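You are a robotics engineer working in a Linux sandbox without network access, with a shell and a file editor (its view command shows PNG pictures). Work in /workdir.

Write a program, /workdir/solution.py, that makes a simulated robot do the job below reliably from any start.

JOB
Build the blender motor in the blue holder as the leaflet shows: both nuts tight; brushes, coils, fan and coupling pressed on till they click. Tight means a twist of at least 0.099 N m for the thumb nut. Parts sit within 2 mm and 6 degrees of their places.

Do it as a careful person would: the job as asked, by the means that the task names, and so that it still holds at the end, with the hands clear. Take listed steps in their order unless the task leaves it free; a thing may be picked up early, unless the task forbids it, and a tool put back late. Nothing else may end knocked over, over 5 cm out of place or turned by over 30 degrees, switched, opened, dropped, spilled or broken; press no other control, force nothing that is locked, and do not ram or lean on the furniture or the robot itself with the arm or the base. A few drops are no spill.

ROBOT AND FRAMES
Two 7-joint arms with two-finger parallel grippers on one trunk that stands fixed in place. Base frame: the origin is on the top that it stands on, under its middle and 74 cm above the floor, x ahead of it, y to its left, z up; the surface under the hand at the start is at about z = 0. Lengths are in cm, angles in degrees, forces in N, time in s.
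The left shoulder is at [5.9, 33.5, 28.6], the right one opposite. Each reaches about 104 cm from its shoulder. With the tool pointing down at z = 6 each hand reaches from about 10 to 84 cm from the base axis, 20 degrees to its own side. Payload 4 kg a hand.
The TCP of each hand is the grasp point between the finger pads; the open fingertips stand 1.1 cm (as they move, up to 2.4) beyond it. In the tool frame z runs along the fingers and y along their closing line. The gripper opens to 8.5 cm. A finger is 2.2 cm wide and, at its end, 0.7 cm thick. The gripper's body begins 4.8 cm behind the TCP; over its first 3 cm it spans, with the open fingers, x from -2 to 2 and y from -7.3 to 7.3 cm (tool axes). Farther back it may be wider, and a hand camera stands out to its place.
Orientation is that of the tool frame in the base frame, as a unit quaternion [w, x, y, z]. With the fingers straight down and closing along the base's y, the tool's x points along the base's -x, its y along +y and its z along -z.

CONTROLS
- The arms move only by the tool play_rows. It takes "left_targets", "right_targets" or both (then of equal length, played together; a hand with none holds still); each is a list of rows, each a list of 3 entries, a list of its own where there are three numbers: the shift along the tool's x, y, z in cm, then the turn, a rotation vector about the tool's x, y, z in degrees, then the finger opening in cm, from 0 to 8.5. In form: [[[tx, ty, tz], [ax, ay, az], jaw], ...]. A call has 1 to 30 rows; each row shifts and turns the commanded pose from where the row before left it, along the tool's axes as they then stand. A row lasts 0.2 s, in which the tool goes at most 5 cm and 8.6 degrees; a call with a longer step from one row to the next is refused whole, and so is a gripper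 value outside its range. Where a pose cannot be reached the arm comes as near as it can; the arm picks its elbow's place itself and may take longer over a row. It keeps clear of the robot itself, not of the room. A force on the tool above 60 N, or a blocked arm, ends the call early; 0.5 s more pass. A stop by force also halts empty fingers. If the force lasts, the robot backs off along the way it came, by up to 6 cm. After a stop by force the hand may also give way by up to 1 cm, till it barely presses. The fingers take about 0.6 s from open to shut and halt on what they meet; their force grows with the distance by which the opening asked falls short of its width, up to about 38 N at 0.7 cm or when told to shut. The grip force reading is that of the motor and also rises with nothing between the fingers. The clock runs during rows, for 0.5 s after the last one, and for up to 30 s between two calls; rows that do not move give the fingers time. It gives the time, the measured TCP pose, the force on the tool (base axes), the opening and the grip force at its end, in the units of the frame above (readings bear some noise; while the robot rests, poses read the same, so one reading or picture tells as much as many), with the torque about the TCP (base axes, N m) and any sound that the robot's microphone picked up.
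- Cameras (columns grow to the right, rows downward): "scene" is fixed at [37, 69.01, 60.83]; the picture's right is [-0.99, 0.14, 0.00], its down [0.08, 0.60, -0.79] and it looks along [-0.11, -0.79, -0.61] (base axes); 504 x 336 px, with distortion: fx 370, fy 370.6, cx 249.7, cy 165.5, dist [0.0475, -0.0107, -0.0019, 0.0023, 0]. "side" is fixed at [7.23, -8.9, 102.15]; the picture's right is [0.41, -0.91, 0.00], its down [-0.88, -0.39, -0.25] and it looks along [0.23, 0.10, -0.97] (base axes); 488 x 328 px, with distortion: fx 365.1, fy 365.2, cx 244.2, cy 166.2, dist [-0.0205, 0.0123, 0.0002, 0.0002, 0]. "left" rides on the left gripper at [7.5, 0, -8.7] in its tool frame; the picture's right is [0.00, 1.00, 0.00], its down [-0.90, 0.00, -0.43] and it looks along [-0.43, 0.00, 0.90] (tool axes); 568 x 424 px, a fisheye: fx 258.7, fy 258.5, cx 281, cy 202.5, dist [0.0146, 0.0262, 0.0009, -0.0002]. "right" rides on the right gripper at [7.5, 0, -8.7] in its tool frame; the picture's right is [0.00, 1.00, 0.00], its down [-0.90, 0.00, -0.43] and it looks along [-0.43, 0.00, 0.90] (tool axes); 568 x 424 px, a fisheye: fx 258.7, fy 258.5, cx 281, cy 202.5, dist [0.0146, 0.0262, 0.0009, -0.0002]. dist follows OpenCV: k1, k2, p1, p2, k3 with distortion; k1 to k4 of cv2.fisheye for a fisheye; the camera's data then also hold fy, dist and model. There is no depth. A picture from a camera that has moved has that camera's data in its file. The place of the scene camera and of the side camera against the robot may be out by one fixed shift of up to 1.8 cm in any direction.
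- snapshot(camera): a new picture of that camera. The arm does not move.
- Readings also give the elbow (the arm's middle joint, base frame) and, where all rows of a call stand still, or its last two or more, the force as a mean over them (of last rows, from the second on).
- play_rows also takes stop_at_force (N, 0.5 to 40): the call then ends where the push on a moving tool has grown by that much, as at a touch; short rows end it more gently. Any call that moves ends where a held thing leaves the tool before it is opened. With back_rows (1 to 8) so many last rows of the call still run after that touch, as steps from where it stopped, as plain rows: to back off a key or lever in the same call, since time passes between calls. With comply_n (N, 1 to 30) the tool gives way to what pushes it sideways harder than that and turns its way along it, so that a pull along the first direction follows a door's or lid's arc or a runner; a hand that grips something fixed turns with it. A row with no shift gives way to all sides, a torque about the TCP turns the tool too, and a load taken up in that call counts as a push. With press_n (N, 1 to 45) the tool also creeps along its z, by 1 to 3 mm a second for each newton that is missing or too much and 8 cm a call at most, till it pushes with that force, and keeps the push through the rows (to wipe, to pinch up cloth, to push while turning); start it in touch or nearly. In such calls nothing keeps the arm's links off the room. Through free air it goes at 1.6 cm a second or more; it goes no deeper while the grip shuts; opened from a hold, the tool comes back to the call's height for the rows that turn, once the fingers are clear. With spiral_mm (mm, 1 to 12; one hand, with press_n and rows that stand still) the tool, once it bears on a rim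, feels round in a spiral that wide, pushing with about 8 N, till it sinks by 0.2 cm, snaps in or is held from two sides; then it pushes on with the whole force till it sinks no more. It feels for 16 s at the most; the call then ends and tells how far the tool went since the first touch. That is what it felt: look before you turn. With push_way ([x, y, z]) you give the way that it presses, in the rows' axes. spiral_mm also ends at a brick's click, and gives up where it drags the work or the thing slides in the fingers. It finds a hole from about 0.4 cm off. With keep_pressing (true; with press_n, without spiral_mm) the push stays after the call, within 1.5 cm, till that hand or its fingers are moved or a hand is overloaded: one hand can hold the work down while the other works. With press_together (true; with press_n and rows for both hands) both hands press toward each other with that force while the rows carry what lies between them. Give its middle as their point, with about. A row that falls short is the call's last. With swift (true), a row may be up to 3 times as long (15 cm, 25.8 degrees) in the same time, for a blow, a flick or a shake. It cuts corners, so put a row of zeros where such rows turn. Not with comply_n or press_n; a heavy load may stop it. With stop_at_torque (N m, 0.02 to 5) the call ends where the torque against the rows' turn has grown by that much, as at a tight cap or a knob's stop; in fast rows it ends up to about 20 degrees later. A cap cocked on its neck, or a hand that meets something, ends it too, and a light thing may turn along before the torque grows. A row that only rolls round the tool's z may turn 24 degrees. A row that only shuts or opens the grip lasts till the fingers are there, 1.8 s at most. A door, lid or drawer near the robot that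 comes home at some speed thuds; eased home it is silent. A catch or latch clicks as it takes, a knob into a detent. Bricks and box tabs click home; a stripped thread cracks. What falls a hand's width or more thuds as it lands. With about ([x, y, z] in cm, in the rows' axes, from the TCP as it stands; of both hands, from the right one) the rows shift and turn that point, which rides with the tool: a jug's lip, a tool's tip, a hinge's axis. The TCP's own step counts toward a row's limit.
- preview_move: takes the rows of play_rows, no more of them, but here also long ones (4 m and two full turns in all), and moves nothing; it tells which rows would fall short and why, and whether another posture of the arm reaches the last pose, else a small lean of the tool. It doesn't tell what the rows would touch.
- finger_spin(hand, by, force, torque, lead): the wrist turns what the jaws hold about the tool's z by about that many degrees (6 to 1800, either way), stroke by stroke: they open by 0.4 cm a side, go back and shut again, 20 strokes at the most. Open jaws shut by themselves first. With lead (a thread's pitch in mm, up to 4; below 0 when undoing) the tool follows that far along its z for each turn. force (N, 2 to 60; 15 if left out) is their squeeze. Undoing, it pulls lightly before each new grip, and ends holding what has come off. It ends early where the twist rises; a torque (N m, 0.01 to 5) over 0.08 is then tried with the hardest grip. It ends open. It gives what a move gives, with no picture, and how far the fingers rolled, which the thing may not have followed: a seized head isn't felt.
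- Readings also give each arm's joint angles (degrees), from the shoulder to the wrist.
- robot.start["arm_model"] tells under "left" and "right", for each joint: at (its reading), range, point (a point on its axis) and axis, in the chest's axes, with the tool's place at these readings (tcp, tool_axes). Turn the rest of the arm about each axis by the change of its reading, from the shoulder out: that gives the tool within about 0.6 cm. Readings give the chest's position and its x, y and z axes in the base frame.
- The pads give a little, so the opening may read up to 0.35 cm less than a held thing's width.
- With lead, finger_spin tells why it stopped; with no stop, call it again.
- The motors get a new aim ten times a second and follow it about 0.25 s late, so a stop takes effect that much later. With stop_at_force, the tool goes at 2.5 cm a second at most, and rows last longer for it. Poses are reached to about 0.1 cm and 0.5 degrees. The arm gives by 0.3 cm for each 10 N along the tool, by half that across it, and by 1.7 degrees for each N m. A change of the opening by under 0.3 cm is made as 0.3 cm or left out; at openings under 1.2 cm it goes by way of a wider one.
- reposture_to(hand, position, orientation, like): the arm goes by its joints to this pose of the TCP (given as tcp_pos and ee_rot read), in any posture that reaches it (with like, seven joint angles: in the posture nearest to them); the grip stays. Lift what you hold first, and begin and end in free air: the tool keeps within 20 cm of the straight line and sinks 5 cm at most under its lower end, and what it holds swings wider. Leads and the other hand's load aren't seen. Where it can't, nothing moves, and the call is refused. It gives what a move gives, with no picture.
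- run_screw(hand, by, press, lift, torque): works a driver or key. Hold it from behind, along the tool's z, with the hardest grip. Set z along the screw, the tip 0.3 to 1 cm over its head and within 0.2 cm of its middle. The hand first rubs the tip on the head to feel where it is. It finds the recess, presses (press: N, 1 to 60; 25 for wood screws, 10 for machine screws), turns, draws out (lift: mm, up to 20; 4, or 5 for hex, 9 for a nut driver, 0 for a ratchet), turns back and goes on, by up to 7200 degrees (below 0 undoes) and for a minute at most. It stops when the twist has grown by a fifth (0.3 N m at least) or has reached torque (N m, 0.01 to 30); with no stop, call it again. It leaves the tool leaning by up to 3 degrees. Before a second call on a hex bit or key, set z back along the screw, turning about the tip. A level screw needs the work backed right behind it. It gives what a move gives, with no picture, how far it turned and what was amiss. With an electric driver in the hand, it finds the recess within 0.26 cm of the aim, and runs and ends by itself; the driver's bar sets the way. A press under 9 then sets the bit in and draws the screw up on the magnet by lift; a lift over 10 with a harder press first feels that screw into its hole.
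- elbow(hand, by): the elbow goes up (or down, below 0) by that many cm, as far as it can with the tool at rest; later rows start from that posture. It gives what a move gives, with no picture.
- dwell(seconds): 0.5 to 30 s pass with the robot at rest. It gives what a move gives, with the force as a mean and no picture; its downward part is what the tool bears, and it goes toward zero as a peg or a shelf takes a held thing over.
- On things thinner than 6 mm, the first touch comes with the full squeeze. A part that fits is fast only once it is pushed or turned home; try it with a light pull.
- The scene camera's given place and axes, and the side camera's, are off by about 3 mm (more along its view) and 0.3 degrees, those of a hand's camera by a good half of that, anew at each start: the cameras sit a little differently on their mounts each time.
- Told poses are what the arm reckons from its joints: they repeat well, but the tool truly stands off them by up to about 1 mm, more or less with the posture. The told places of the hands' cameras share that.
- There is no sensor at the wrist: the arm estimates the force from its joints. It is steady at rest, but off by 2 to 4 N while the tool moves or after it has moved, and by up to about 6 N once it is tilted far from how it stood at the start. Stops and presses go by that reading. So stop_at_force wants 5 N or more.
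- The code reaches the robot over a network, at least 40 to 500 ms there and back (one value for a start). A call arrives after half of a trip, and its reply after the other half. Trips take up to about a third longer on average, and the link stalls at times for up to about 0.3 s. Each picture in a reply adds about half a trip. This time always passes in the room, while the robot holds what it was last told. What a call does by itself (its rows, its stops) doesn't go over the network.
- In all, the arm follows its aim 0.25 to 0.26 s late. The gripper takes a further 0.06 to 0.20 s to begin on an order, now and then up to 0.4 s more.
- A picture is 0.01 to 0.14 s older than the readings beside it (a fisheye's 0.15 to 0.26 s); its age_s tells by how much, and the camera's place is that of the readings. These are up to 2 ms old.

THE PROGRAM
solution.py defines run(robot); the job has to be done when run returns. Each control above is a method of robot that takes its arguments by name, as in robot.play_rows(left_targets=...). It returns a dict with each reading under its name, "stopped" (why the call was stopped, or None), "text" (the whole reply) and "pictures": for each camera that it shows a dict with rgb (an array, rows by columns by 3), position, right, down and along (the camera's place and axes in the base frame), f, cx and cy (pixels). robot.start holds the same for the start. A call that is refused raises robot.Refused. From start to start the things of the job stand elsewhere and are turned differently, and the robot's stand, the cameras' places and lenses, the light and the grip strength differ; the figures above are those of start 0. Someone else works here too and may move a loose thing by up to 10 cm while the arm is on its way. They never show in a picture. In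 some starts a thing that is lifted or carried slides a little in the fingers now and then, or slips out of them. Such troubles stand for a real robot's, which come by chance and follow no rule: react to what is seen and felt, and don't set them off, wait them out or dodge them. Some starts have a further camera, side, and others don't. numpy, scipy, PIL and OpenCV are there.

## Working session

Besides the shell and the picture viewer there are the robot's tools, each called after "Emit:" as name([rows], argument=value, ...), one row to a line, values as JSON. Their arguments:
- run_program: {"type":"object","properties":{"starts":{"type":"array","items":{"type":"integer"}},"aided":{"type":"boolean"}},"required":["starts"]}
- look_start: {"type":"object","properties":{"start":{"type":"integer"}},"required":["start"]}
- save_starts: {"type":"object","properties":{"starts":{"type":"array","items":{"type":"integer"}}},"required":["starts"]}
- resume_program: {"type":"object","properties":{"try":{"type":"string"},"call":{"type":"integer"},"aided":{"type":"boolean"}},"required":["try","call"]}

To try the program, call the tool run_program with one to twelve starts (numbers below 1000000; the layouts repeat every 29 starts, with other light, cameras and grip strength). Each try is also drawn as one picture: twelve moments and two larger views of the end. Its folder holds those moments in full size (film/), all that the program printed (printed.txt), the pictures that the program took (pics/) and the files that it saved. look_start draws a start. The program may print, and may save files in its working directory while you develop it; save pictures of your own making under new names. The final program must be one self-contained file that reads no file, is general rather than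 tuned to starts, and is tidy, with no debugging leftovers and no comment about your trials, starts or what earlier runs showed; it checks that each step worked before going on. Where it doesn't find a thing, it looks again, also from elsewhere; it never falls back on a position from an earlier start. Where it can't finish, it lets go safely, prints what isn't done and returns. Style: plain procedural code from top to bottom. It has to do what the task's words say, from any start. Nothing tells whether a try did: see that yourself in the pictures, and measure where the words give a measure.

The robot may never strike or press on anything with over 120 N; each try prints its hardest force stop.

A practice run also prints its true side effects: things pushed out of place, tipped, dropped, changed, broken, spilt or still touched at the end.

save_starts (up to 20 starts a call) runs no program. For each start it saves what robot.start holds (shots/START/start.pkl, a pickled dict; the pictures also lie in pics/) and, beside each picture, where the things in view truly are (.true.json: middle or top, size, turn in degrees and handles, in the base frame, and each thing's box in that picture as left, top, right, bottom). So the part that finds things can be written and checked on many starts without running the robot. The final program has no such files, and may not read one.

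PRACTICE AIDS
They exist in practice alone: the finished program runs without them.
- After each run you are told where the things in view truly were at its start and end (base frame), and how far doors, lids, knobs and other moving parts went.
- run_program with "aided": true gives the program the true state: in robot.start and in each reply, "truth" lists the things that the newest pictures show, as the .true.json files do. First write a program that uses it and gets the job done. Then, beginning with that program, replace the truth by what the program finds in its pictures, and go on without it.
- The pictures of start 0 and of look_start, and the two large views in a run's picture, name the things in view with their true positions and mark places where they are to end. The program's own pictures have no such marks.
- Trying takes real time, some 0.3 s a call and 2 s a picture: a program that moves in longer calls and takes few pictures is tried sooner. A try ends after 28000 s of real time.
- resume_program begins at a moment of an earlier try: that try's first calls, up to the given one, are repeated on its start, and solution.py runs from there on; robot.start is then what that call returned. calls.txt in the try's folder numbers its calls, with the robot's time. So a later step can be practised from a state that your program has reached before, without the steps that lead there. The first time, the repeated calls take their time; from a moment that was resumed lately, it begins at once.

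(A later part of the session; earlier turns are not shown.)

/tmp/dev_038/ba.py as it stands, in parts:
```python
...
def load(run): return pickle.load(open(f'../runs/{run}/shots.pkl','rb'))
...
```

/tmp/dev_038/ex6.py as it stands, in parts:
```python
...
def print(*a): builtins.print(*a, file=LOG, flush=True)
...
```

Emit:
run_program(starts=[435,437,439,440,442,444,445,447,449,452,454,457])

```text
start 435: the program ran to its end; ended at 2640 s after 1312 calls; force stops 0; side effects: none; picture: runs/052_start435/film.png
truly, at the start (base frame, cm): wound stator middle [30.7, 28.4, 2.5], turned -88.0 degrees; wound rotor middle [34.5, -0.9, 6.7], turned -100.0 degrees; brush plate middle [31.1, 18.4, 1.3], turned -88.0 degrees; bridge bracket middle [40.2, 28.7, 1.6], turned -88.0 degrees; shaft bearing middle [29.5, -20.1, 0.8], turned -112.0 degrees; long spacer middle [27.1, -26.1, 1.4], turned -112.0 degrees; short spacer middle [24.7, -32.1, 0.9], turned -112.0 degrees; shaft bearing middle [35.2, -22.3, 0.8], turned -112.0 degrees; long spacer middle [32.8, -28.4, 1.4], turned -112.0 degrees; short spacer middle [30.4, -34.4, 0.9], turned -112.0 degrees; thumb nut middle [41.0, -24.6, 1.1], turned -112.0 degrees; carbon brush middle [35.2, -23.3, 1.8], turned -96.0 degrees; choke coil middle [15.9, 12.8, 0.6], turned 3.0 degrees; thumb nut middle [38.6, -30.7, 1.1], turned -112.0 degrees; carbon brush middle [8.8, 23.5, 0.6], turned 125.0 degrees; choke coil middle [10.3, 1.5, 0.6], turned -176.0 degrees
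truly, at the end (base frame, cm): wound stator middle [25.0, 0.1, 4.4], turned -90.0 degrees; wound rotor middle [25.0, 0.0, 6.8], turned -118.0 degrees; brush plate middle [25.0, 0.1, 6.9], turned -90.0 degrees; bridge bracket middle [25.0, 0.1, 8.2], turned -90.0 degrees; shaft bearing middle [25.0, 0.1, 1.5], turned -121.0 degrees; long spacer middle [25.0, -2.2, 2.1], turned -122.0 degrees; shaft bearing middle [25.0, 0.1, 9.4], turned -120.0 degrees; long spacer middle [25.0, 2.3, 2.1], turned -119.0 degrees; short spacer middle [25.0, 2.3, 6.2], turned -45.0 degrees; thumb nut middle [25.0, -2.2, 9.7], turned -171.0 degrees; carbon brush middle [26.9, 0.1, 7.4], turned 90.0 degrees; choke coil middle [22.9, 0.1, 9.5], turned -79.0 degrees; thumb nut middle [25.0, 2.3, 9.7], turned 171.0 degrees; carbon brush middle [23.2, 0.1, 7.4], turned -90.0 degrees; choke coil middle [27.2, 0.0, 9.5], turned -32.0 degrees; cooling fan middle [25.0, 0.0, 11.4], turned -60.0 degrees
Trying again, because the short spacer is not where it was.
The motor is built.

start 437: the program ran to its end; ended at 2596 s after 1212 calls; force stops 0; side effects: none; picture: runs/052_start437/film.png
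truly, at the start (base frame, cm): wound stator middle [81.1, 2.0, 2.5], turned 180.0 degrees; wound rotor middle [50.6, -3.1, 6.7], turned -174.0 degrees; brush plate middle [71.1, 2.1, 1.3], turned 180.0 degrees; bridge bracket middle [81.1, -7.5, 1.6], turned 180.0 degrees; shaft bearing middle [30.3, 10.6, 0.8], turned 147.0 degrees; long spacer middle [24.8, 14.1, 1.4], turned 147.0 degrees; short spacer middle [19.3, 17.6, 0.9], turned 147.0 degrees; shaft bearing middle [26.9, 5.3, 0.8], turned 147.0 degrees; long spacer middle [21.4, 8.9, 1.4], turned 147.0 degrees; short spacer middle [16.0, 12.4, 0.9], turned 147.0 degrees; thumb nut middle [23.6, 0.1, 1.1], turned 147.0 degrees; carbon brush middle [52.4, -14.3, 0.6], turned 64.0 degrees; choke coil middle [33.4, 5.3, 0.6], turned -44.0 degrees; thumb nut middle [18.1, 3.6, 1.1], turned 147.0 degrees; carbon brush middle [39.6, -12.0, 0.6], turned 180.0 degrees; choke coil middle [61.2, 14.3, 0.6], turned -130.0 degrees
truly, at the end (base frame, cm): wound stator middle [50.1, 5.0, 4.4], turned 0.0 degrees; wound rotor middle [50.0, 5.0, 6.8], turned -180.0 degrees; brush plate middle [50.1, 5.0, 6.9], turned 180.0 degrees; bridge bracket middle [50.1, 5.0, 8.2], turned 180.0 degrees; shaft bearing middle [50.0, 5.0, 1.5], turned 90.0 degrees; long spacer middle [47.8, 5.0, 2.1], turned 126.0 degrees; short spacer middle [47.8, 5.0, 6.2], turned 150.0 degrees; shaft bearing middle [50.0, 5.0, 9.4], turned 120.0 degrees; long spacer middle [52.3, 5.0, 2.1], turned 128.0 degrees; short spacer middle [52.3, 5.0, 6.2], turned 149.0 degrees; thumb nut middle [47.8, 5.0, 9.7], turned 172.0 degrees; carbon brush middle [50.1, 6.9, 7.4], turned 0.0 degrees; choke coil middle [50.1, 7.1, 9.5], turned -164.0 degrees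; thumb nut middle [52.3, 5.0, 9.7], turned 17.0 degrees; carbon brush middle [50.1, 3.2, 7.4], turned 0.0 degrees; choke coil middle [50.1, 2.8, 9.5], turned 18.0 degrees
The motor is built.

start 439: the program ran to its end; ended at 2568 s after 1253 calls; force stops 0; side effects: none; picture: runs/052_start439/film.png
truly, at the start (base frame, cm): wound stator middle [29.1, 34.2, 2.5], turned -118.0 degrees; wound rotor middle [38.8, -0.6, 6.7], turned -86.0 degrees; brush plate middle [24.3, 25.4, 1.3], turned -118.0 degrees; bridge bracket middle [37.5, 29.7, 1.6], turned -118.0 degrees; shaft bearing middle [24.0, -19.0, 0.8], turned -106.0 degrees; long spacer middle [22.2, -25.3, 1.4], turned -106.0 degrees; short spacer middle [20.4, -31.5, 0.9], turned -106.0 degrees; shaft bearing middle [30.0, -20.7, 0.8], turned -106.0 degrees; long spacer middle [28.2, -27.0, 1.4], turned -106.0 degrees; short spacer middle [26.4, -33.2, 0.9], turned -106.0 degrees; thumb nut middle [35.9, -22.4, 1.1], turned -106.0 degrees; carbon brush middle [14.3, 9.5, 0.6], turned 175.0 degrees; choke coil middle [33.2, -21.3, 1.0], turned 151.0 degrees; thumb nut middle [34.1, -28.7, 1.1], turned -106.0 degrees; carbon brush middle [20.4, 6.8, 0.6], turned 123.0 degrees; choke coil middle [45.6, 2.1, 0.6], turned -148.0 degrees
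truly, at the end (base frame, cm): wound stator middle [25.0, 0.0, 4.4], turned -91.0 degrees; wound rotor middle [25.0, 0.0, 6.8], turned -96.0 degrees; brush plate middle [25.0, 0.0, 6.9], turned -91.0 degrees; bridge bracket middle [25.1, 0.0, 8.2], turned -91.0 degrees; shaft bearing middle [25.0, 0.0, 9.4], turned -61.0 degrees; long spacer middle [25.0, -2.2, 2.1], turned -123.0 degrees; short spacer middle [25.0, -2.3, 6.2], turned -34.0 degrees; shaft bearing middle [25.0, 0.0, 1.5], turned -119.0 degrees; long spacer middle [25.1, 2.3, 2.1], turned -113.0 degrees; short spacer middle [25.1, 2.3, 6.2], turned -31.0 degrees; thumb nut middle [25.0, -2.2, 9.7], turned -176.0 degrees; carbon brush middle [26.9, 0.0, 7.4], turned 89.0 degrees; choke coil middle [22.9, 0.1, 9.5], turned -64.0 degrees; thumb nut middle [25.1, 2.3, 9.7], turned 170.0 degrees; carbon brush middle [23.2, 0.1, 7.4], turned 89.0 degrees; choke coil middle [27.2, 0.0, 9.5], turned 13.0 degrees
Trying again, because the fingers did not get hold of the bearing.
The motor is built.

start 440: the program ran to its end; ended at 2318 s after 1206 calls; force stops 0; side effects: none; picture: runs/052_start440/film.png
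truly, at the start (base frame, cm): wound stator middle [81.7, 10.9, 2.5], turned -165.0 degrees; wound rotor middle [50.4, -9.8, 6.7], turned -167.0 degrees; brush plate middle [72.0, 8.3, 1.3], turned -165.0 degrees; bridge bracket middle [84.1, 1.7, 1.6], turned -165.0 degrees; shaft bearing middle [29.8, 10.1, 0.8], turned 174.0 degrees; long spacer middle [23.4, 10.7, 1.4], turned 174.0 degrees; short spacer middle [16.9, 11.4, 0.9], turned 174.0 degrees; shaft bearing middle [29.2, 3.9, 0.8], turned 174.0 degrees; long spacer middle [22.7, 4.6, 1.4], turned 174.0 degrees; short spacer middle [16.3, 5.2, 0.9], turned 174.0 degrees; thumb nut middle [28.6, -2.3, 1.1], turned 174.0 degrees; carbon brush middle [70.4, 1.0, 1.0], turned 96.0 degrees; choke coil middle [20.4, -1.3, 1.0], turned 10.0 degrees; thumb nut middle [22.1, -1.6, 1.1], turned 174.0 degrees; carbon brush middle [66.8, 9.3, 1.2], turned 105.0 degrees; choke coil middle [21.5, -17.4, 0.6], turned -100.0 degrees
truly, at the end (base frame, cm): wound stator middle [50.1, 5.0, 4.4], turned 0.0 degrees; wound rotor middle [50.1, 5.0, 6.8], turned -150.0 degrees; brush plate middle [50.1, 5.0, 6.9], turned 179.0 degrees; bridge bracket middle [50.1, 5.0, 8.2], turned 179.0 degrees; shaft bearing middle [50.1, 5.0, 1.5], turned 118.0 degrees; long spacer middle [52.3, 5.0, 2.1], turned 144.0 degrees; short spacer middle [52.3, 5.0, 6.2], turned 178.0 degrees; shaft bearing middle [50.1, 5.0, 9.4], turned 149.0 degrees; long spacer middle [47.8, 5.0, 2.1], turned 142.0 degrees; short spacer middle [47.8, 5.0, 6.2], turned 178.0 degrees; thumb nut middle [47.8, 5.0, 9.7], turned 174.0 degrees; carbon brush middle [50.1, 3.1, 7.4], turned 0.0 degrees; choke coil middle [50.0, 2.8, 9.5], turned 76.0 degrees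; thumb nut middle [52.3, 5.0, 9.7], turned 87.0 degrees; carbon brush middle [50.1, 6.8, 7.4], turned -1.0 degrees; choke coil middle [50.1, 7.1, 9.5], turned -64.0 degrees
The motor is built.

start 442: the program ran to its end; ended at 3156 s after 1576 calls; force stops 0; side effects: none; picture: runs/052_start442/film.png
truly, at the start (base frame, cm): wound stator middle [76.4, 7.5, 2.5], turned 180.0 degrees; wound rotor middle [45.8, 2.0, 6.7], turned -179.0 degrees; brush plate middle [66.4, 7.5, 1.3], turned 180.0 degrees; bridge bracket middle [76.4, -2.0, 1.6], turned 180.0 degrees; shaft bearing middle [27.0, 10.2, 0.8], turned 180.0 degrees; long spacer middle [20.5, 10.2, 1.4], turned -180.0 degrees; short spacer middle [14.0, 10.2, 0.9], turned -180.0 degrees; shaft bearing middle [27.0, 4.0, 0.8], turned 180.0 degrees; long spacer middle [20.5, 4.0, 1.4], turned -180.0 degrees; short spacer middle [14.0, 4.0, 0.9], turned -180.0 degrees; thumb nut middle [27.0, -2.2, 1.1], turned -180.0 degrees; carbon brush middle [40.3, -8.3, 0.6], turned 141.0 degrees; choke coil middle [56.6, 9.3, 0.6], turned 152.0 degrees; thumb nut middle [20.5, -2.2, 1.1], turned -180.0 degrees; carbon brush middle [45.2, -5.9, 0.6], turned 155.0 degrees; choke coil middle [3.8, 6.6, 0.6], turned 34.0 degrees
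truly, at the end (base frame, cm): wound stator middle [45.0, 10.0, 4.4], turned 179.0 degrees; wound rotor middle [45.0, 10.0, 6.8], turned 160.0 degrees; brush plate middle [45.0, 10.0, 6.9], turned 179.0 degrees; bridge bracket middle [45.0, 10.0, 8.2], turned 179.0 degrees; shaft bearing middle [45.0, 10.0, 1.5], turned 119.0 degrees; long spacer middle [47.2, 10.0, 2.1], turned 143.0 degrees; short spacer middle [47.2, 10.0, 6.2], turned -179.0 degrees; shaft bearing middle [45.0, 10.0, 9.4], turned 149.0 degrees; long spacer middle [42.7, 10.0, 2.1], turned 159.0 degrees; thumb nut middle [47.3, 9.9, 9.7], turned -169.0 degrees; carbon brush middle [45.0, 8.2, 7.4], turned -1.0 degrees; choke coil middle [45.0, 12.2, 9.5], turned -121.0 degrees; carbon brush middle [45.0, 11.9, 7.4], turned -1.0 degrees; choke coil middle [45.0, 7.9, 9.5], turned 177.0 degrees; cooling fan middle [45.0, 10.0, 11.4], turned -150.0 degrees; star coupling middle [14.8, 10.1, 1.4], turned 131.0 degrees
Trying again, because the rotor slipped out.
Trying again, because the brush slipped out.
Trying again, because the coil did not go in.
Trying again, because the coupling is not where it was.
Trying again, because the fingers did not get hold of the coupling.
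Trying again, because the fingers did not get hold of the coupling.
Trying again, because the fingers did not get hold of the coupling.
Trying again, because the fingers did not get hold of the coupling.
Trying again, because the fingers did not get hold of the coupling.
Not done: the fingers did not get hold of the coupling; the coupling is not fitted

start 444: the program ran to its end; ended at 2552 s after 1288 calls; force stops 0; side effects: none; picture: runs/052_start444/film.png
truly, at the start (base frame, cm): wound stator middle [81.9, -0.4, 2.5], turned -176.0 degrees; wound rotor middle [50.6, -7.7, 6.7], turned -174.0 degrees; brush plate middle [71.9, -1.1, 1.3], turned -176.0 degrees; bridge bracket middle [82.5, -9.9, 1.6], turned -176.0 degrees; shaft bearing middle [27.0, 7.4, 0.8], turned 177.0 degrees; long spacer middle [20.6, 7.7, 1.4], turned 177.0 degrees; short spacer middle [14.1, 8.0, 0.9], turned 177.0 degrees; shaft bearing middle [26.8, 1.2, 0.8], turned 177.0 degrees; long spacer middle [20.3, 1.5, 1.4], turned 177.0 degrees; short spacer middle [13.8, 1.8, 0.9], turned 177.0 degrees; thumb nut middle [26.5, -5.0, 1.1], turned 177.0 degrees; carbon brush middle [37.6, 13.6, 0.6], turned -72.0 degrees; choke coil middle [70.7, 6.9, 0.6], turned 68.0 degrees; thumb nut middle [20.0, -4.7, 1.1], turned 177.0 degrees; carbon brush middle [77.1, -14.4, 1.0], turned -110.0 degrees; choke coil middle [71.3, -13.5, 1.0], turned 149.0 degrees
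truly, at the end (base frame, cm): wound stator middle [50.1, 4.9, 4.4], turned 180.0 degrees; wound rotor middle [50.1, 5.0, 6.8], turned -165.0 degrees; brush plate middle [50.1, 4.9, 6.9], turned 180.0 degrees; bridge bracket middle [50.1, 4.9, 8.2], turned 180.0 degrees; shaft bearing middle [50.1, 4.9, 1.5], turned 120.0 degrees; long spacer middle [47.8, 5.0, 2.1], turned 156.0 degrees; short spacer middle [47.8, 5.0, 6.2], turned -179.0 degrees; shaft bearing middle [50.1, 5.0, 9.4], turned 150.0 degrees; long spacer middle [52.3, 5.0, 2.1], turned 126.0 degrees; short spacer middle [52.3, 5.0, 6.2], turned 120.0 degrees; thumb nut middle [47.8, 5.0, 9.7], turned -169.0 degrees; carbon brush middle [50.1, 3.1, 7.4], turned -1.0 degrees; thumb nut middle [52.3, 5.0, 9.7], turned -168.0 degrees; carbon brush middle [50.1, 6.8, 7.4], turned -1.0 degrees; choke coil middle [50.1, 2.8, 9.5], turned 46.0 degrees; cooling fan middle [50.1, 5.0, 11.4], turned 180.0 degrees
Trying again, because the fingers did not get hold of the long spacer.
The motor is built.

start 445: the program ran to its end; ended at 2618 s after 1197 calls; force stops 0; side effects: none; picture: runs/052_start445/film.png
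truly, at the start (base frame, cm): wound stator middle [26.4, 28.6, 2.5], turned -91.0 degrees; wound rotor middle [37.5, 0.0, 6.7], turned -84.0 degrees; brush plate middle [26.1, 18.6, 1.3], turned -91.0 degrees; bridge bracket middle [35.9, 28.4, 1.6], turned -91.0 degrees; shaft bearing middle [29.6, -20.2, 0.8], turned -105.0 degrees; long spacer middle [27.9, -26.5, 1.4], turned -105.0 degrees; short spacer middle [26.2, -32.8, 0.9], turned -105.0 degrees; shaft bearing middle [35.6, -21.9, 0.8], turned -105.0 degrees; long spacer middle [33.9, -28.1, 1.4], turned -105.0 degrees; short spacer middle [32.2, -34.4, 0.9], turned -105.0 degrees; thumb nut middle [41.6, -23.5, 1.1], turned -105.0 degrees; carbon brush middle [29.9, 41.1, 0.6], turned 77.0 degrees; choke coil middle [44.8, 2.7, 0.6], turned -32.0 degrees; thumb nut middle [39.9, -29.7, 1.1], turned -105.0 degrees; carbon brush middle [44.6, 9.9, 0.6], turned -29.0 degrees; choke coil middle [41.6, -26.8, 1.0], turned 110.0 degrees
truly, at the end (base frame, cm): wound stator middle [25.0, 0.0, 4.4], turned -91.0 degrees; wound rotor middle [25.0, 0.0, 6.8], turned -98.0 degrees; brush plate middle [25.0, 0.0, 6.9], turned -90.0 degrees; bridge bracket middle [25.0, 0.0, 8.2], turned -90.0 degrees; shaft bearing middle [25.0, 0.0, 1.5], turned -105.0 degrees; long spacer middle [25.0, 2.3, 2.1], turned -110.0 degrees; short spacer middle [25.1, 2.2, 6.2], turned -52.0 degrees; shaft bearing middle [25.0, 0.0, 9.4], turned -120.0 degrees; long spacer middle [25.0, -2.2, 2.1], turned -122.0 degrees; short spacer middle [25.0, -2.2, 6.2], turned -63.0 degrees; thumb nut middle [25.1, 2.3, 9.7], turned 173.0 degrees; carbon brush middle [26.9, 0.0, 7.4], turned 90.0 degrees; choke coil middle [22.8, 0.0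, 9.5], turned 77.0 degrees; thumb nut middle [25.0, -2.2, 9.7], turned -172.0 degrees; carbon brush middle [23.2, 0.0, 7.4], turned -90.0 degrees; choke coil middle [27.1, 0.0, 9.5], turned -90.0 degrees
The motor is built.

start 447: the program ran to its end; ended at 2769 s after 1402 calls; force stops 0; side effects: none; picture: runs/052_start447/film.png
truly, at the start (base frame, cm): wound stator middle [20.4, 22.5, 2.5], turned -88.0 degrees; wound rotor middle [35.9, -9.3, 6.7], turned -98.0 degrees; brush plate middle [20.8, 12.5, 1.3], turned -88.0 degrees; bridge bracket middle [29.9, 22.9, 1.6], turned -88.0 degrees; shaft bearing middle [17.4, -32.3, 0.8], turned -91.0 degrees; long spacer middle [17.3, -38.8, 1.4], turned -91.0 degrees; short spacer middle [17.3, -45.3, 0.9], turned -91.0 degrees; shaft bearing middle [23.6, -32.4, 0.8], turned -91.0 degrees; long spacer middle [23.5, -38.9, 1.4], turned -91.0 degrees; short spacer middle [23.5, -45.4, 0.9], turned -91.0 degrees; thumb nut middle [29.8, -32.5, 1.1], turned -91.0 degrees; carbon brush middle [12.7, 25.7, 0.8], turned 168.0 degrees; choke coil middle [22.0, -32.6, 1.0], turned 179.0 degrees; thumb nut middle [29.7, -39.0, 1.1], turned -91.0 degrees; carbon brush middle [39.5, 23.8, 0.6], turned -17.0 degrees; choke coil middle [30.7, -30.2, 1.0], turned 161.0 degrees
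truly, at the end (base frame, cm): wound stator middle [25.0, -10.0, 4.4], turned -90.0 degrees; wound rotor middle [25.1, -10.0, 6.8], turned -121.0 degrees; brush plate middle [25.0, -10.0, 6.9], turned -90.0 degrees; bridge bracket middle [25.0, -10.0, 8.2], turned -90.0 degrees; shaft bearing middle [25.1, -10.0, 9.4], turned -120.0 degrees; long spacer middle [25.0, -7.8, 2.1], turned -123.0 degrees; short spacer middle [25.0, -7.8, 6.2], turned -46.0 degrees; shaft bearing middle [25.1, -10.0, 1.5], turned -90.0 degrees; long spacer middle [25.0, -12.3, 2.1], turned -121.0 degrees; short spacer middle [25.0, -12.2, 6.2], turned -45.0 degrees; thumb nut middle [25.0, -12.3, 9.7], turned -118.0 degrees; choke coil middle [22.9, -10.0, 9.5], turned 14.0 degrees; thumb nut middle [25.0, -7.8, 9.7], turned 91.0 degrees; carbon brush middle [26.9, -10.0, 7.4], turned 90.0 degrees; choke coil middle [27.2, -10.0, 9.5], turned 118.0 degrees; cooling fan middle [25.1, -10.0, 11.4], turned -59.0 degrees
Trying again, because the short spacer is not where it was.
Trying again, because the brush slipped out.
The motor is built.

start 449: the program ran to its end; ended at 1126 s after 614 calls; force stops 0; side effects: none; picture: runs/052_start449/film.png
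truly, at the start (base frame, cm): wound stator middle [75.6, 15.9, 2.5], turned 174.0 degrees; wound rotor middle [49.4, -8.8, 6.7], turned -173.0 degrees; brush plate middle [65.6, 17.0, 1.3], turned 174.0 degrees; bridge bracket middle [74.6, 6.5, 1.6], turned 174.0 degrees; shaft bearing middle [25.6, 13.2, 0.8], turned -161.0 degrees; long spacer middle [19.5, 11.1, 1.4], turned -161.0 degrees; short spacer middle [13.3, 9.0, 0.9], turned -161.0 degrees; shaft bearing middle [27.6, 7.3, 0.8], turned -161.0 degrees; long spacer middle [21.5, 5.2, 1.4], turned -161.0 degrees; short spacer middle [15.3, 3.1, 0.9], turned -161.0 degrees; thumb nut middle [29.6, 1.4, 1.1], turned -161.0 degrees; carbon brush middle [64.8, 24.9, 0.8], turned 77.0 degrees; choke coil middle [61.0, 9.7, 1.0], turned -74.0 degrees; thumb nut middle [23.4, -0.7, 1.1], turned -161.0 degrees; carbon brush middle [67.8, 9.4, 1.0], turned 107.0 degrees; choke coil middle [47.0, 13.2, 0.6], turned -114.0 degrees
truly, at the end (base frame, cm): wound stator middle [50.0, 5.0, 4.4], turned 180.0 degrees; wound rotor middle [49.4, -8.8, 6.7], turned -173.0 degrees; brush plate middle [65.6, 17.0, 1.3], turned 174.0 degrees; bridge bracket middle [74.6, 6.5, 1.6], turned 174.0 degrees; shaft bearing middle [25.6, 13.2, 0.8], turned -161.0 degrees; long spacer middle [47.8, 5.1, 2.1], turned 168.0 degrees; short spacer middle [45.7, 5.8, 1.5], turned 138.0 degrees; shaft bearing middle [50.0, 5.1, 1.5], turned 150.0 degrees; long spacer middle [52.2, 5.0, 2.1], turned 168.0 degrees; short spacer middle [52.2, 5.0, 6.2], turned -180.0 degrees; thumb nut middle [29.6, 1.4, 1.1], turned -161.0 degrees; carbon brush middle [64.8, 24.9, 0.8], turned 77.0 degrees; choke coil middle [61.0, 9.7, 1.0], turned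 -74.0 degrees; thumb nut middle [23.4, -0.7, 1.1], turned -161.0 degrees; carbon brush middle [67.8, 9.4, 1.0], turned 132.0 degrees; choke coil middle [47.0, 13.2, 0.6], turned -114.0 degrees
Trying again, because the short spacer slipped out.
Trying again, because the short spacer is not where it was.
Trying again, because the short spacer is not where it was.
Trying again, because the short spacer is not where it was.
Trying again, because the short spacer is not where it was.
Trying again, because the short spacer is not where it was.
Not done: the short spacer is not where it was; the short spacer is not fitted; the rotor is not fitted; the plate is not fitted; the brush is not fitted; the brush is not fitted; the bridge is not fitted; the bearing is not fitted; the nut is not fitted; the nut is not fitted; the coil is not fitted; the coil is not fitted; the fan is not fitted; the coupling is not fitted

start 452: the program ran to its end; ended at 2804 s after 1421 calls; force stops 0; side effects: none; picture: runs/052_start452/film.png
truly, at the start (base frame, cm): wound stator middle [80.9, 15.1, 2.5], turned 172.0 degrees; wound rotor middle [49.8, -2.7, 6.7], turned 179.0 degrees; brush plate middle [71.0, 16.4, 1.3], turned 172.0 degrees; bridge bracket middle [79.6, 5.7, 1.6], turned 172.0 degrees; shaft bearing middle [28.6, 8.4, 0.8], turned 174.0 degrees; long spacer middle [22.1, 9.0, 1.4], turned 174.0 degrees; short spacer middle [15.6, 9.6, 0.9], turned 174.0 degrees; shaft bearing middle [28.0, 2.2, 0.8], turned 174.0 degrees; long spacer middle [21.5, 2.8, 1.4], turned 174.0 degrees; short spacer middle [15.0, 3.5, 0.9], turned 174.0 degrees; thumb nut middle [27.4, -4.0, 1.1], turned 174.0 degrees; carbon brush middle [71.3, -11.1,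 0.6], turned -133.0 degrees; choke coil middle [43.7, 23.1, 0.6], turned 179.0 degrees; thumb nut middle [20.9, -3.3, 1.1], turned 174.0 degrees; carbon brush middle [69.0, -5.3, 0.6], turned 121.0 degrees; choke coil middle [44.5, 1.8, 0.6], turned -123.0 degrees
truly, at the end (base frame, cm): wound stator middle [50.0, 10.0, 4.4], turned 180.0 degrees; wound rotor middle [50.1, 10.0, 6.8], turned 165.0 degrees; brush plate middle [50.0, 9.9, 6.9], turned 180.0 degrees; bridge bracket middle [50.1, 9.9, 8.2], turned 0.0 degrees; shaft bearing middle [50.1, 10.0, 1.5], turned 120.0 degrees; long spacer middle [47.8, 9.9, 2.1], turned 134.0 degrees; shaft bearing middle [50.1, 10.0, 9.4], turned 150.0 degrees; long spacer middle [52.3, 10.0, 2.1], turned 134.0 degrees; short spacer middle [52.3, 10.0, 6.2], turned 130.0 degrees; thumb nut middle [47.8, 10.0, 9.7], turned 1.0 degrees; carbon brush middle [50.0, 11.8, 7.4], turned 0.0 degrees; choke coil middle [50.1, 12.1, 9.5], turned -4.0 degrees; thumb nut middle [52.3, 10.0, 9.7], turned -161.0 degrees; carbon brush middle [50.0, 8.1, 7.4], turned 0.0 degrees; choke coil middle [50.1, 7.8, 9.5], turned -15.0 degrees; cooling fan middle [50.1, 10.0, 11.4], turned 180.0 degrees
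Trying again, because something near the rotor has moved.
Trying again, because the bridge did not go in.
Trying again, because the coupling slipped out.
The motor is built.

start 454: the program ran to its end; ended at 2204 s after 1152 calls; force stops 0; side effects: none; picture: runs/052_start454/film.png
truly, at the start (base frame, cm): wound stator middle [84.2, 12.8, 2.5], turned -179.0 degrees; wound rotor middle [55.1, -2.6, 6.7], turned 173.0 degrees; brush plate middle [74.2, 12.6, 1.3], turned -179.0 degrees; bridge bracket middle [84.5, 3.3, 1.6], turned -179.0 degrees; shaft bearing middle [37.0, 10.2, 0.8], turned 180.0 degrees; long spacer middle [30.5, 10.2, 1.4], turned -180.0 degrees; short spacer middle [24.0, 10.2, 0.9], turned -180.0 degrees; shaft bearing middle [37.0, 4.0, 0.8], turned 180.0 degrees; long spacer middle [30.5, 4.0, 1.4], turned -180.0 degrees; short spacer middle [24.0, 4.0, 0.9], turned -180.0 degrees; thumb nut middle [37.0, -2.2, 1.1], turned -180.0 degrees; carbon brush middle [63.3, 13.4, 0.6], turned 1.0 degrees; choke coil middle [20.0, -8.9, 0.6], turned 9.0 degrees; thumb nut middle [30.5, -2.2, 1.1], turned -180.0 degrees; carbon brush middle [40.5, 22.2, 0.6], turned 58.0 degrees; choke coil middle [50.6, 18.5, 0.6], turned -50.0 degrees
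truly, at the end (base frame, cm): wound stator middle [55.1, 10.0, 4.4], turned -179.0 degrees; wound rotor middle [55.0, 10.0, 6.8], turned 179.0 degrees; brush plate middle [55.1, 10.0, 6.9], turned -180.0 degrees; bridge bracket middle [55.0, 9.9, 8.2], turned -180.0 degrees; shaft bearing middle [55.0, 10.0, 1.5], turned 135.0 degrees; long spacer middle [52.8, 10.0, 2.1], turned 145.0 degrees; short spacer middle [52.8, 9.9, 6.2], turned -164.0 degrees; shaft bearing middle [55.0, 10.0, 9.4], turned -166.0 degrees; long spacer middle [57.2, 10.0, 2.1], turned 169.0 degrees; carbon brush middle [55.0, 11.8, 7.4], turned 0.0 degrees; thumb nut middle [57.3, 10.0, 9.7], turned -180.0 degrees; carbon brush middle [55.1, 8.1, 7.4], turned 1.0 degrees; choke coil middle [55.1, 7.8, 9.5], turned 25.0 degrees; cooling fan middle [55.0, 10.0, 11.4], turned 149.0 degrees; star coupling middle [55.0, 10.0, 12.9], turned -135.0 degrees
The motor is built.

start 457: the program ran to its end; ended at 2788 s after 1242 calls; force stops 0; side effects: none; picture: runs/052_start457/film.png
truly, at the start (base frame, cm): wound stator middle [79.0, 6.0, 2.5], turned 164.0 degrees; wound rotor middle [45.8, -11.1, 6.7], turned 170.0 degrees; brush plate middle [69.4, 8.7, 1.3], turned 164.0 degrees; bridge bracket middle [76.5, -3.1, 1.6], turned 164.0 degrees; shaft bearing middle [25.4, 7.4, 0.8], turned -179.0 degrees; long spacer middle [18.9, 7.3, 1.4], turned -179.0 degrees; short spacer middle [12.4, 7.2, 0.9], turned -179.0 degrees; shaft bearing middle [25.5, 1.2, 0.8], turned -179.0 degrees; long spacer middle [19.0, 1.1, 1.4], turned -179.0 degrees; short spacer middle [12.5, 1.0, 0.9], turned -179.0 degrees; thumb nut middle [25.6, -5.0, 1.1], turned -179.0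 degrees; carbon brush middle [41.6, 19.5, 0.6], turned 100.0 degrees; choke coil middle [32.3, 14.7, 0.6], turned -164.0 degrees; thumb nut middle [19.1, -5.1, 1.1], turned -179.0 degrees; carbon brush middle [43.8, -3.8, 0.6], turned -89.0 degrees; choke coil middle [9.6, -19.7, 0.6], turned 23.0 degrees
truly, at the end (base frame, cm): wound stator middle [45.0, 5.0, 4.4], turned -179.0 degrees; wound rotor middle [45.1, 5.0, 6.8], turned -179.0 degrees; brush plate middle [45.0, 5.0, 6.9], turned -179.0 degrees; bridge bracket middle [45.0, 5.0, 8.2], turned 1.0 degrees; shaft bearing middle [45.1, 5.0, 1.5], turned 121.0 degrees; long spacer middle [42.8, 4.9, 2.1], turned 144.0 degrees; short spacer middle [47.3, 5.0, 6.2], turned 180.0 degrees; shaft bearing middle [45.1, 5.0, 9.4], turned 151.0 degrees; long spacer middle [47.3, 5.0, 2.1], turned 126.0 degrees; short spacer middle [42.8, 5.0, 6.2], turned 121.0 degrees; thumb nut middle [47.3, 5.0, 9.7], turned -171.0 degrees; carbon brush middle [45.1, 3.2, 7.4], turned 1.0 degrees; choke coil middle [45.0, 7.2, 9.5], turned -10.0 degrees; thumb nut middle [42.8, 4.9, 9.7], turned -177.0 degrees; carbon brush middle [45.0, 6.9, 7.4], turned 0.0 degrees; choke coil middle [45.0, 2.9, 9.5], turned 15.0 degrees
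The motor is built.
```

```bash
cd /workdir/runs; ls 052_start442 052_start442/pics | tail -8; ls 052_start449/pics | tail -4; tail -40 052_start442/calls.txt | awk '{printf "%s:%s ", $1, $4}'; echo; cat $(ls 052_start442/pics/*.json | tail -1) | head -c 600
cat > /tmp/crop.py <<'E'
import sys,glob,json,cv2,numpy as np
def crops(run,P,n,half=40):
    out=[]
    for f in sorted(glob.glob(run+'/pics/*.png'))[-n:]:
        d=json.load(open(f[:-4]+'.json')); im=cv2.imread(f)
        v=np.array(P)-d['position']; c=np.array([v@d['right'],v@d['down'],v@d['along']])
        th=np.arctan2(np.hypot(*c[:2]),c[2]); u=np.array([d['cx'],d['cy']])+d['f']*th*c[:2]/np.hypot(*c[:2])
        a=cv2.resize(cv2.getRectSubPix(im,(2*half*3//2,2*half*3//2),tuple(map(float,u))),(240,240),interpolation=cv2.INTER_CUBIC)
        cv2.putText(a,f.split('/')[-1][:-4],(2,14),0,0.45,(0,255,255),1); out.append(a)
    return out
A=crops('052_start442',[14.8,10.1,1.4],12)+crops('052_start449',[45.7,5.8,1.5],12)
cv2.imwrite('/tmp/v.png',np.vstack([np.hstack(A[i:i+6]) for i in range(0,len(A),6)]))
E
python3 /tmp/crop.py
```

```text
954_left.json
954_left.png
956_left.json
956_left.png
968_right.json
968_right.png
970_right.json
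970_right.png
660_left.json
660_left.png
662_left.json
662_left.png
1537:play_rows 1538:snapshot 1539:play_rows 1540:snapshot 1541:play_rows 1542:play_rows 1543:play_rows 1544:play_rows 1545:play_rows 1546:play_rows 1547:reposture_to 1548:reposture_to 1549:reposture_to 1550:snapshot 1551:play_rows 1552:reposture_to 1553:snapshot 1554:play_rows 1555:reposture_to 1556:snapshot 1557:play_rows 1558:play_rows 1559:reposture_to 1560:reposture_to 1561:play_rows 1562:play_rows 1563:play_rows 1564:snapshot 1565:play_rows 1566:snapshot 1567:play_rows 1568:play_rows 1569:play_rows 1570:play_rows 1571:play_rows 1572:reposture_to 1573:reposture_to 1574:reposture_to 1575:reposture_to 1576:reposture_to 
{"position": [50.24, 9.99, 24.54], "right": [-0.006, -1.0, 0.0028], "down": [-0.9015, 0.0067, 0.4328], "along": [-0.4328, 0.0001, -0.9015], "f": 258.7, "cx": 281.0, "cy": 202.5, "fy": 258.5, "dist": [0.0146, 0.0262, 0.0009, -0.0002], "model": "fisheye", "age_s": 0.159}
```

View /tmp/v.png

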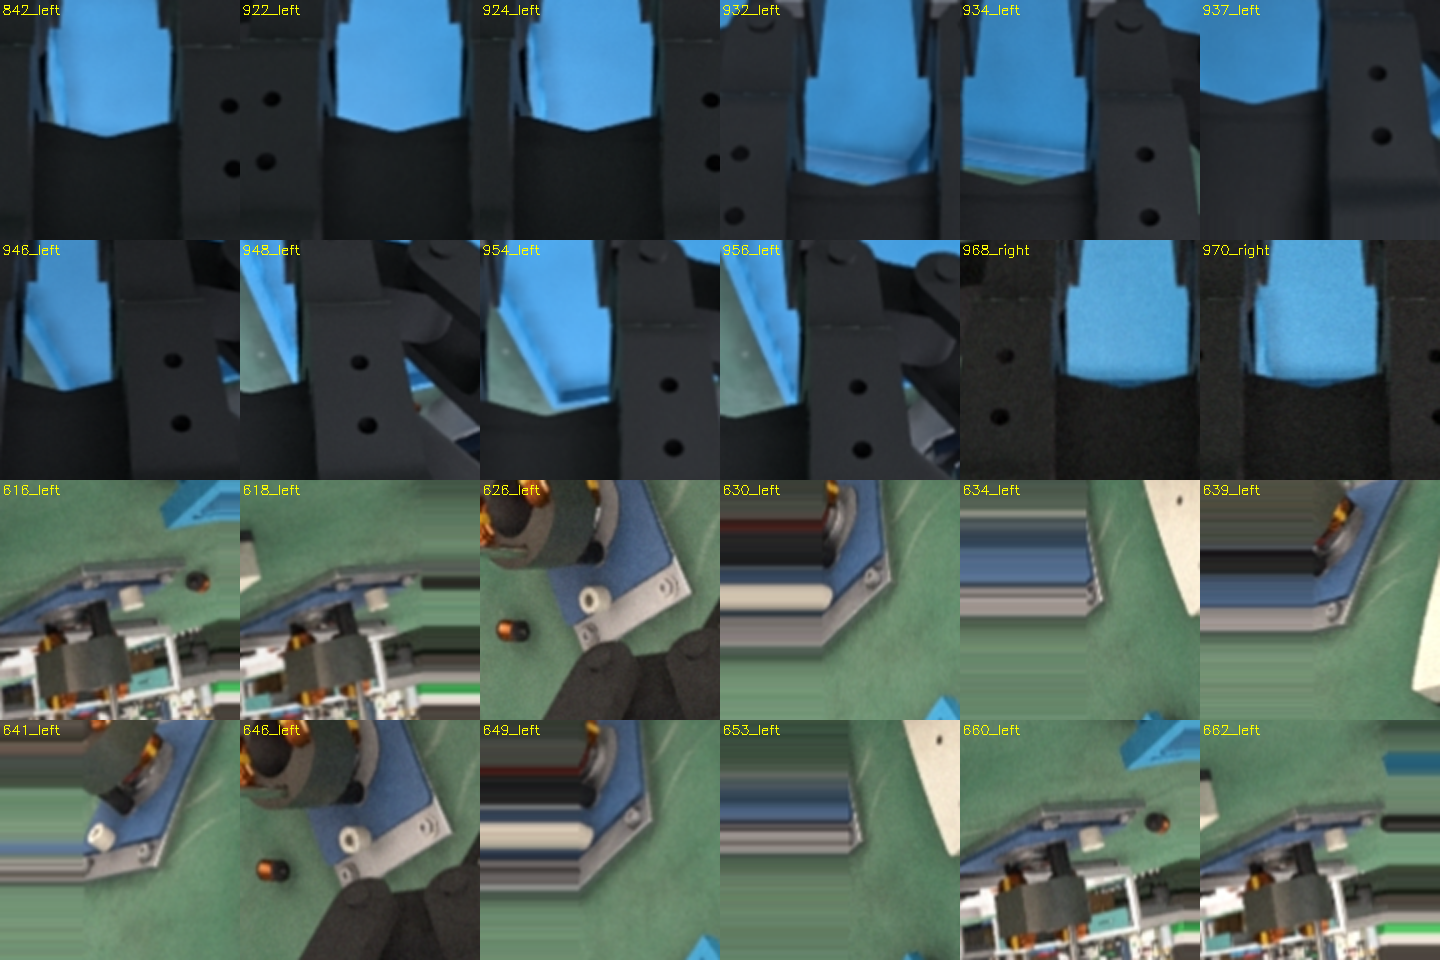

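```bash
cd /workdir/runs && cat > /tmp/crop2.py <<'E'
import sys,glob,json,cv2,numpy as np
def last(run,n):
    out=[]
    for f in sorted(glob.glob(run+'/pics/*.png'),key=lambda f:int(f.split('/')[-1].split('_')[0]))[-n:]:
        d=json.load(open(f[:-4]+'.json')); a=cv2.resize(cv2.imread(f)[:340,84:484],(320,272),interpolation=cv2.INTER_AREA)
        print(f.split('/')[-1],np.round(d['position'],1),np.round(d['along'],2))
        cv2.putText(a,f.split('/')[-1][:-4],(2,14),0,0.5,(0,255,255),1); out.append(a)
    return out
A=last('052_start442',10)+last('052_start449',10)
cv2.imwrite('/tmp/v.png',np.vstack([np.hstack(A[i:i+5]) for i in range(0,len(A),5)]))
E
python3 /tmp/crop2.py; sed -n 120,260p ../dev/m5_arm.py | grep -n "def \|Trouble" 
```

```text
1595_right.png [ 8.7  2.4 16.2] [ 0.43 -0.   -0.9 ]
1598_right.png [16.9  9.9 17.7] [ 0.43 -0.   -0.9 ]
1601_right.png [ 8.6 17.4 16.2] [ 0.43 -0.   -0.9 ]
1611_right.png [28.8 17.2  8.8] [-0.66 -0.6  -0.45]
1613_right.png [26.1 20.2  8.8] [-0.66 -0.6  -0.45]
1623_right.png [ 9.   2.6 16.3] [ 0.43 -0.   -0.9 ]
1626_right.png [17.2 10.1 17.8] [ 0.43 -0.   -0.9 ]
1629_right.png [ 9.  17.6 16.3] [ 0.43 -0.   -0.9 ]
1637_right.png [15.9 16.3 17.6] [-0.25 -0.22 -0.94]
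1639_right.png [18.6 13.3 17.6] [-0.25 -0.22 -0.94]
626_left.png [ 39.8 -11.6  21.3] [ 0.14 -0.08 -0.99]
630_left.png [ 26.  -15.2  16.6] [ 0.14 -0.09 -0.99]
634_left.png [ 29.7 -28.9  21.3] [ 0.15 -0.08 -0.99]
639_left.png [ 31.3 -25.7  16.4] [ 0.44 -0.06 -0.89]
641_left.png [ 31.8 -21.7  16.4] [ 0.44 -0.05 -0.89]
646_left.png [ 39.9 -11.5  21.3] [ 0.14 -0.09 -0.99]
649_left.png [ 26.1 -15.1  16.7] [ 0.14 -0.08 -0.99]
653_left.png [ 29.8 -28.8  21.3] [ 0.14 -0.09 -0.99]
660_left.png [ 23.7 -16.4   6.6] [ 0.93 -0.12 -0.34]
662_left.png [ 23.1 -20.4   6.6] [ 0.93 -0.12 -0.34]
1:def separation(one, other):
5:def clearance(body, things, enough=1.5):
19:def arm_clearance(hand, joints):
30:def carried_clearance(hand, pose, enough):
38:def tool(hand):
43:def opening(hand):
47:def act(control, **arguments):
60:                raise Trouble('the %s slipped out' % load['kind'])
64:def play(hand, steps, **options):
70:def still(count):
74:def set_jaw(hand, width):
79:def glide(hand, goal, step=2.5, **options):
90:        raise Trouble('the %s arm touched something' % hand)
94:def swing(hand, joints, goal):
112:def raised(hand, pose, height, way=Z):
121:def line_is_clear(hand, start, goal, margin, at_first):
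128:def way_up(hand, pose, height):
138:def draw_back(hand, way, least):
```

View /tmp/v.png

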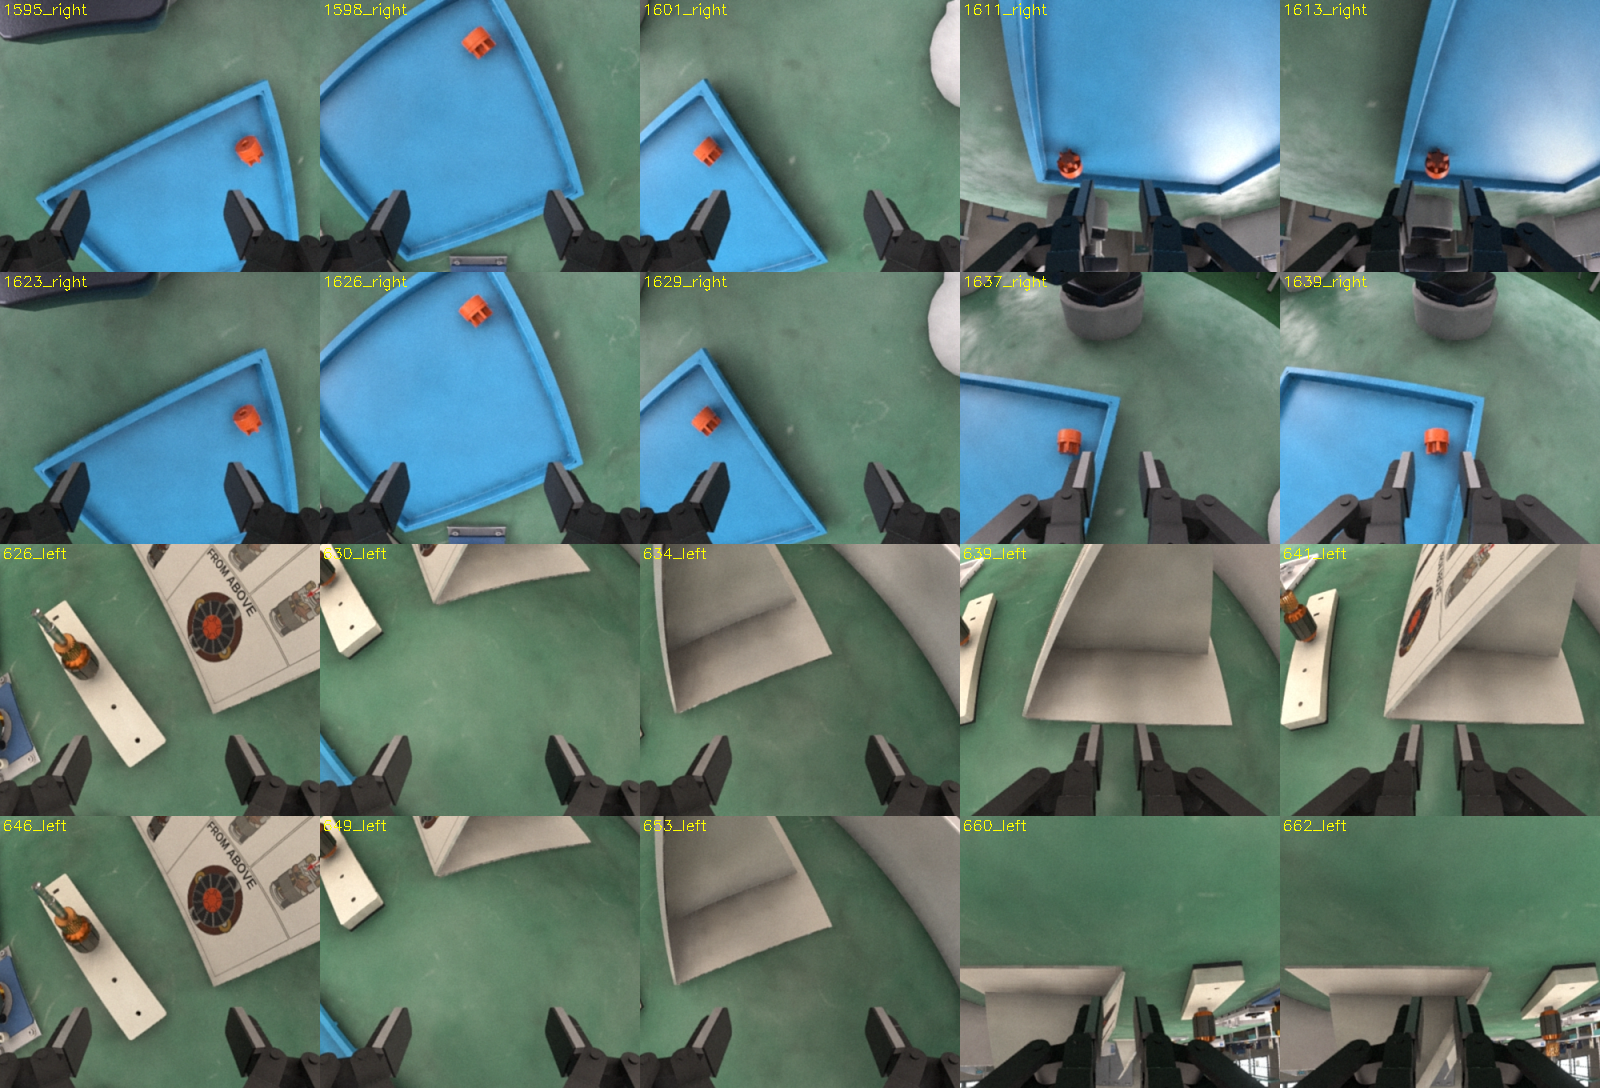

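```bash
cd /workdir/dev && sed -n '/^def act/,/^def swing/p' m5_arm.py; sed -n '1440,1576p' ../runs/052_start442/calls.txt | awk '{d=$2-p; p=$2; printf "%s:%s(%.1f) ", $1, substr($4,1,4), d} $5!=""{printf "[%s %s %s] ", $5,$6,$7}'; echo; cd ../runs; python3 - <<'E'
import glob,json,cv2,numpy as np
F=sorted(glob.glob('052_start442/pics/*.png'),key=lambda f:int(f.split('/')[-1].split('_')[0]))[-34:-10]
A=[]
for f in F:
    a=cv2.resize(cv2.imread(f)[:340,84:484],(200,170),interpolation=cv2.INTER_AREA); cv2.putText(a,f.split('/')[-1][:-4],(2,14),0,0.5,(0,255,255),1); A.append(a)
cv2.imwrite('/tmp/v.png',np.vstack([np.hstack(A[i:i+8]) for i in range(0,len(A),8)]))
E
```

```text
def act(control, **arguments):
    """Calls one of the robot's controls, and keeps track of what the hands hold."""
    reply = world['reading'] = getattr(world['robot'], control)(**arguments)
    log_act(control, arguments, reply)  #dbg
    sounds = str(reply.get('heard'))
    world['clicks'] = 0 if 'pop' in sounds else world['clicks'] + sounds.count('snap') + sounds.count('click')
    for hand, load in world['held'].items():
        if load is not None:
            load['pose'] = tool(hand) @ load['in hand']
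            if opening(hand) < max(load['width'] - 0.55, 0.75 * load['width']):
                world['held'][hand], world['aim'][hand] = None, tool(hand)
                forget(load)
                set_jaw(hand, load['wide'])
                raise Trouble('the %s slipped out' % load['kind'])
    return reply


def play(hand, steps, **options):
    """Plays rows of shift and turn with the opening last asked for."""
    rows = [[list(map(float, move)), list(map(float, spin)), float(world['jaw'][hand])] for move, spin in steps]
    return act('play_rows', **{hand + '_targets': rows}, **options)


def still(count):
    return [((0, 0, 0), (0, 0, 0))] * count


def set_jaw(hand, width):
    world['jaw'][hand] = min(width, 8.5)
    play(hand, still(2))


def glide(hand, goal, step=2.5, **options):
    """Moves the tool to goal in a straight line. Returns whether it got there without a stop."""
    start, touching = world['aim'][hand], 'leant' in world['reading']['text']
    way, spin = goal[:3, 3] - start[:3, 3], rotation_between(start, goal)
    count = int(max(np.linalg.norm(way) / step, np.linalg.norm(spin) / 7)) + 1
    steps = [(way @ (start @ turn(spin, k / count))[:3, :3] / count, spin / count) for k in range(count)] + still(1)
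    stopped = any(play(hand, steps[first:first + 30], **options)['stopped'] for first in range(0, len(steps), 30))
    arrived = not stopped and distance(tool(hand), goal) < 0.5 and np.linalg.norm(rotation_between(tool(hand), goal)) < 3
    world['aim'][hand] = goal if arrived else tool(hand)
    if 'leant' in world['reading']['text'] and not touching:
        glide(hand, start)
        raise Trouble('the %s arm touched something' % hand)
    return arrived


def swing(hand, joints, goal):
1440:snap(2896.0) 1441:play(1.3) 1442:play(2.2) 1443:play(1.3) 1444:play(1.1) 1445:play(1.9) 1446:play(1.9) 1447:repo(2.8) 1448:repo(2.7) 1449:snap(0.2) 1450:play(1.3) 1451:repo(1.8) 1452:snap(0.2) 1453:play(1.3) 1454:repo(1.8) 1455:snap(0.2) 1456:play(5.5) 1457:repo(3.6) 1458:repo(3.2) 1459:repo(2.6) 1460:repo(2.7) 1461:repo(2.6) 1462:repo(2.5) 1463:repo(3.4) 1464:repo(3.2) 1465:repo(3.4) 1466:play(1.1) 1467:play(1.2) 1468:play(1.4) 1469:snap(0.2) 1470:play(1.6) 1471:snap(0.2) 1472:play(1.3) 1473:play(2.1) 1474:play(1.1) 1475:play(1.2) 1476:play(1.7) 1477:play(1.3) 1478:play(1.2) 1479:repo(3.4) 1480:repo(3.2) 1481:repo(3.3) 1482:repo(2.5) 1483:repo(2.5) 1484:repo(2.6) 1485:repo(2.4) 1486:repo(3.4) 1487:repo(3.4) 1488:snap(0.2) 1489:play(1.2) 1490:repo(1.8) 1491:snap(0.2) 1492:play(1.2) 1493:repo(1.6) 1494:snap(0.2) 1495:play(4.5) 1496:repo(3.3) 1497:repo(3.2) 1498:repo(2.7) 1499:repo(2.7) 1500:repo(2.6) 1501:repo(2.5) 1502:repo(2.8) 1503:repo(2.8) 1504:play(1.1) 1505:play(1.3) 1506:snap(0.2) 1507:play(1.4) 1508:snap(0.2) 1509:play(1.3) 1510:play(2.3) 1511:play(1.1) 1512:play(1.1) 1513:play(1.7) 1514:play(1.3) 1515:repo(2.8) 1516:repo(2.8) 1517:repo(2.4) 1518:repo(2.5) 1519:repo(2.7) 1520:repo(2.6) 1521:repo(3.4) 1522:repo(3.4) 1523:snap(0.3) 1524:play(1.2) 1525:repo(1.8) 1526:snap(0.2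) 1527:play(1.2) 1528:repo(1.7) 1529:snap(0.3) 1530:play(5.8) 1531:play(1.2) 1532:repo(3.0) 1533:repo(2.9) 1534:repo(2.9) 1535:play(1.1) 1536:play(1.2) 1537:play(1.4) 1538:snap(0.1) 1539:play(1.4) 1540:snap(0.3) 1541:play(1.3) 1542:play(2.1) 1543:play(1.2) 1544:play(1.2) 1545:play(2.0) 1546:play(1.7) 1547:repo(2.9) 1548:repo(2.9) 1549:repo(3.0) 1550:snap(0.2) 1551:play(1.3) 1552:repo(1.9) 1553:snap(0.2) 1554:play(1.2) 1555:repo(1.6) 1556:snap(0.3) 1557:play(5.5) 1558:play(1.3) 1559:repo(2.3) 1560:repo(2.5) 1561:play(1.1) 1562:play(1.2) 1563:play(1.3) 1564:snap(0.3) 1565:play(1.4) 1566:snap(0.2) 1567:play(1.3) 1568:play(2.2) 1569:play(1.2) 1570:play(1.1) 1571:play(1.9) 1572:repo(3.6) 1573:repo(3.3) 1574:repo(3.4) 1575:repo(2.7) 1576:repo(2.7) 
```

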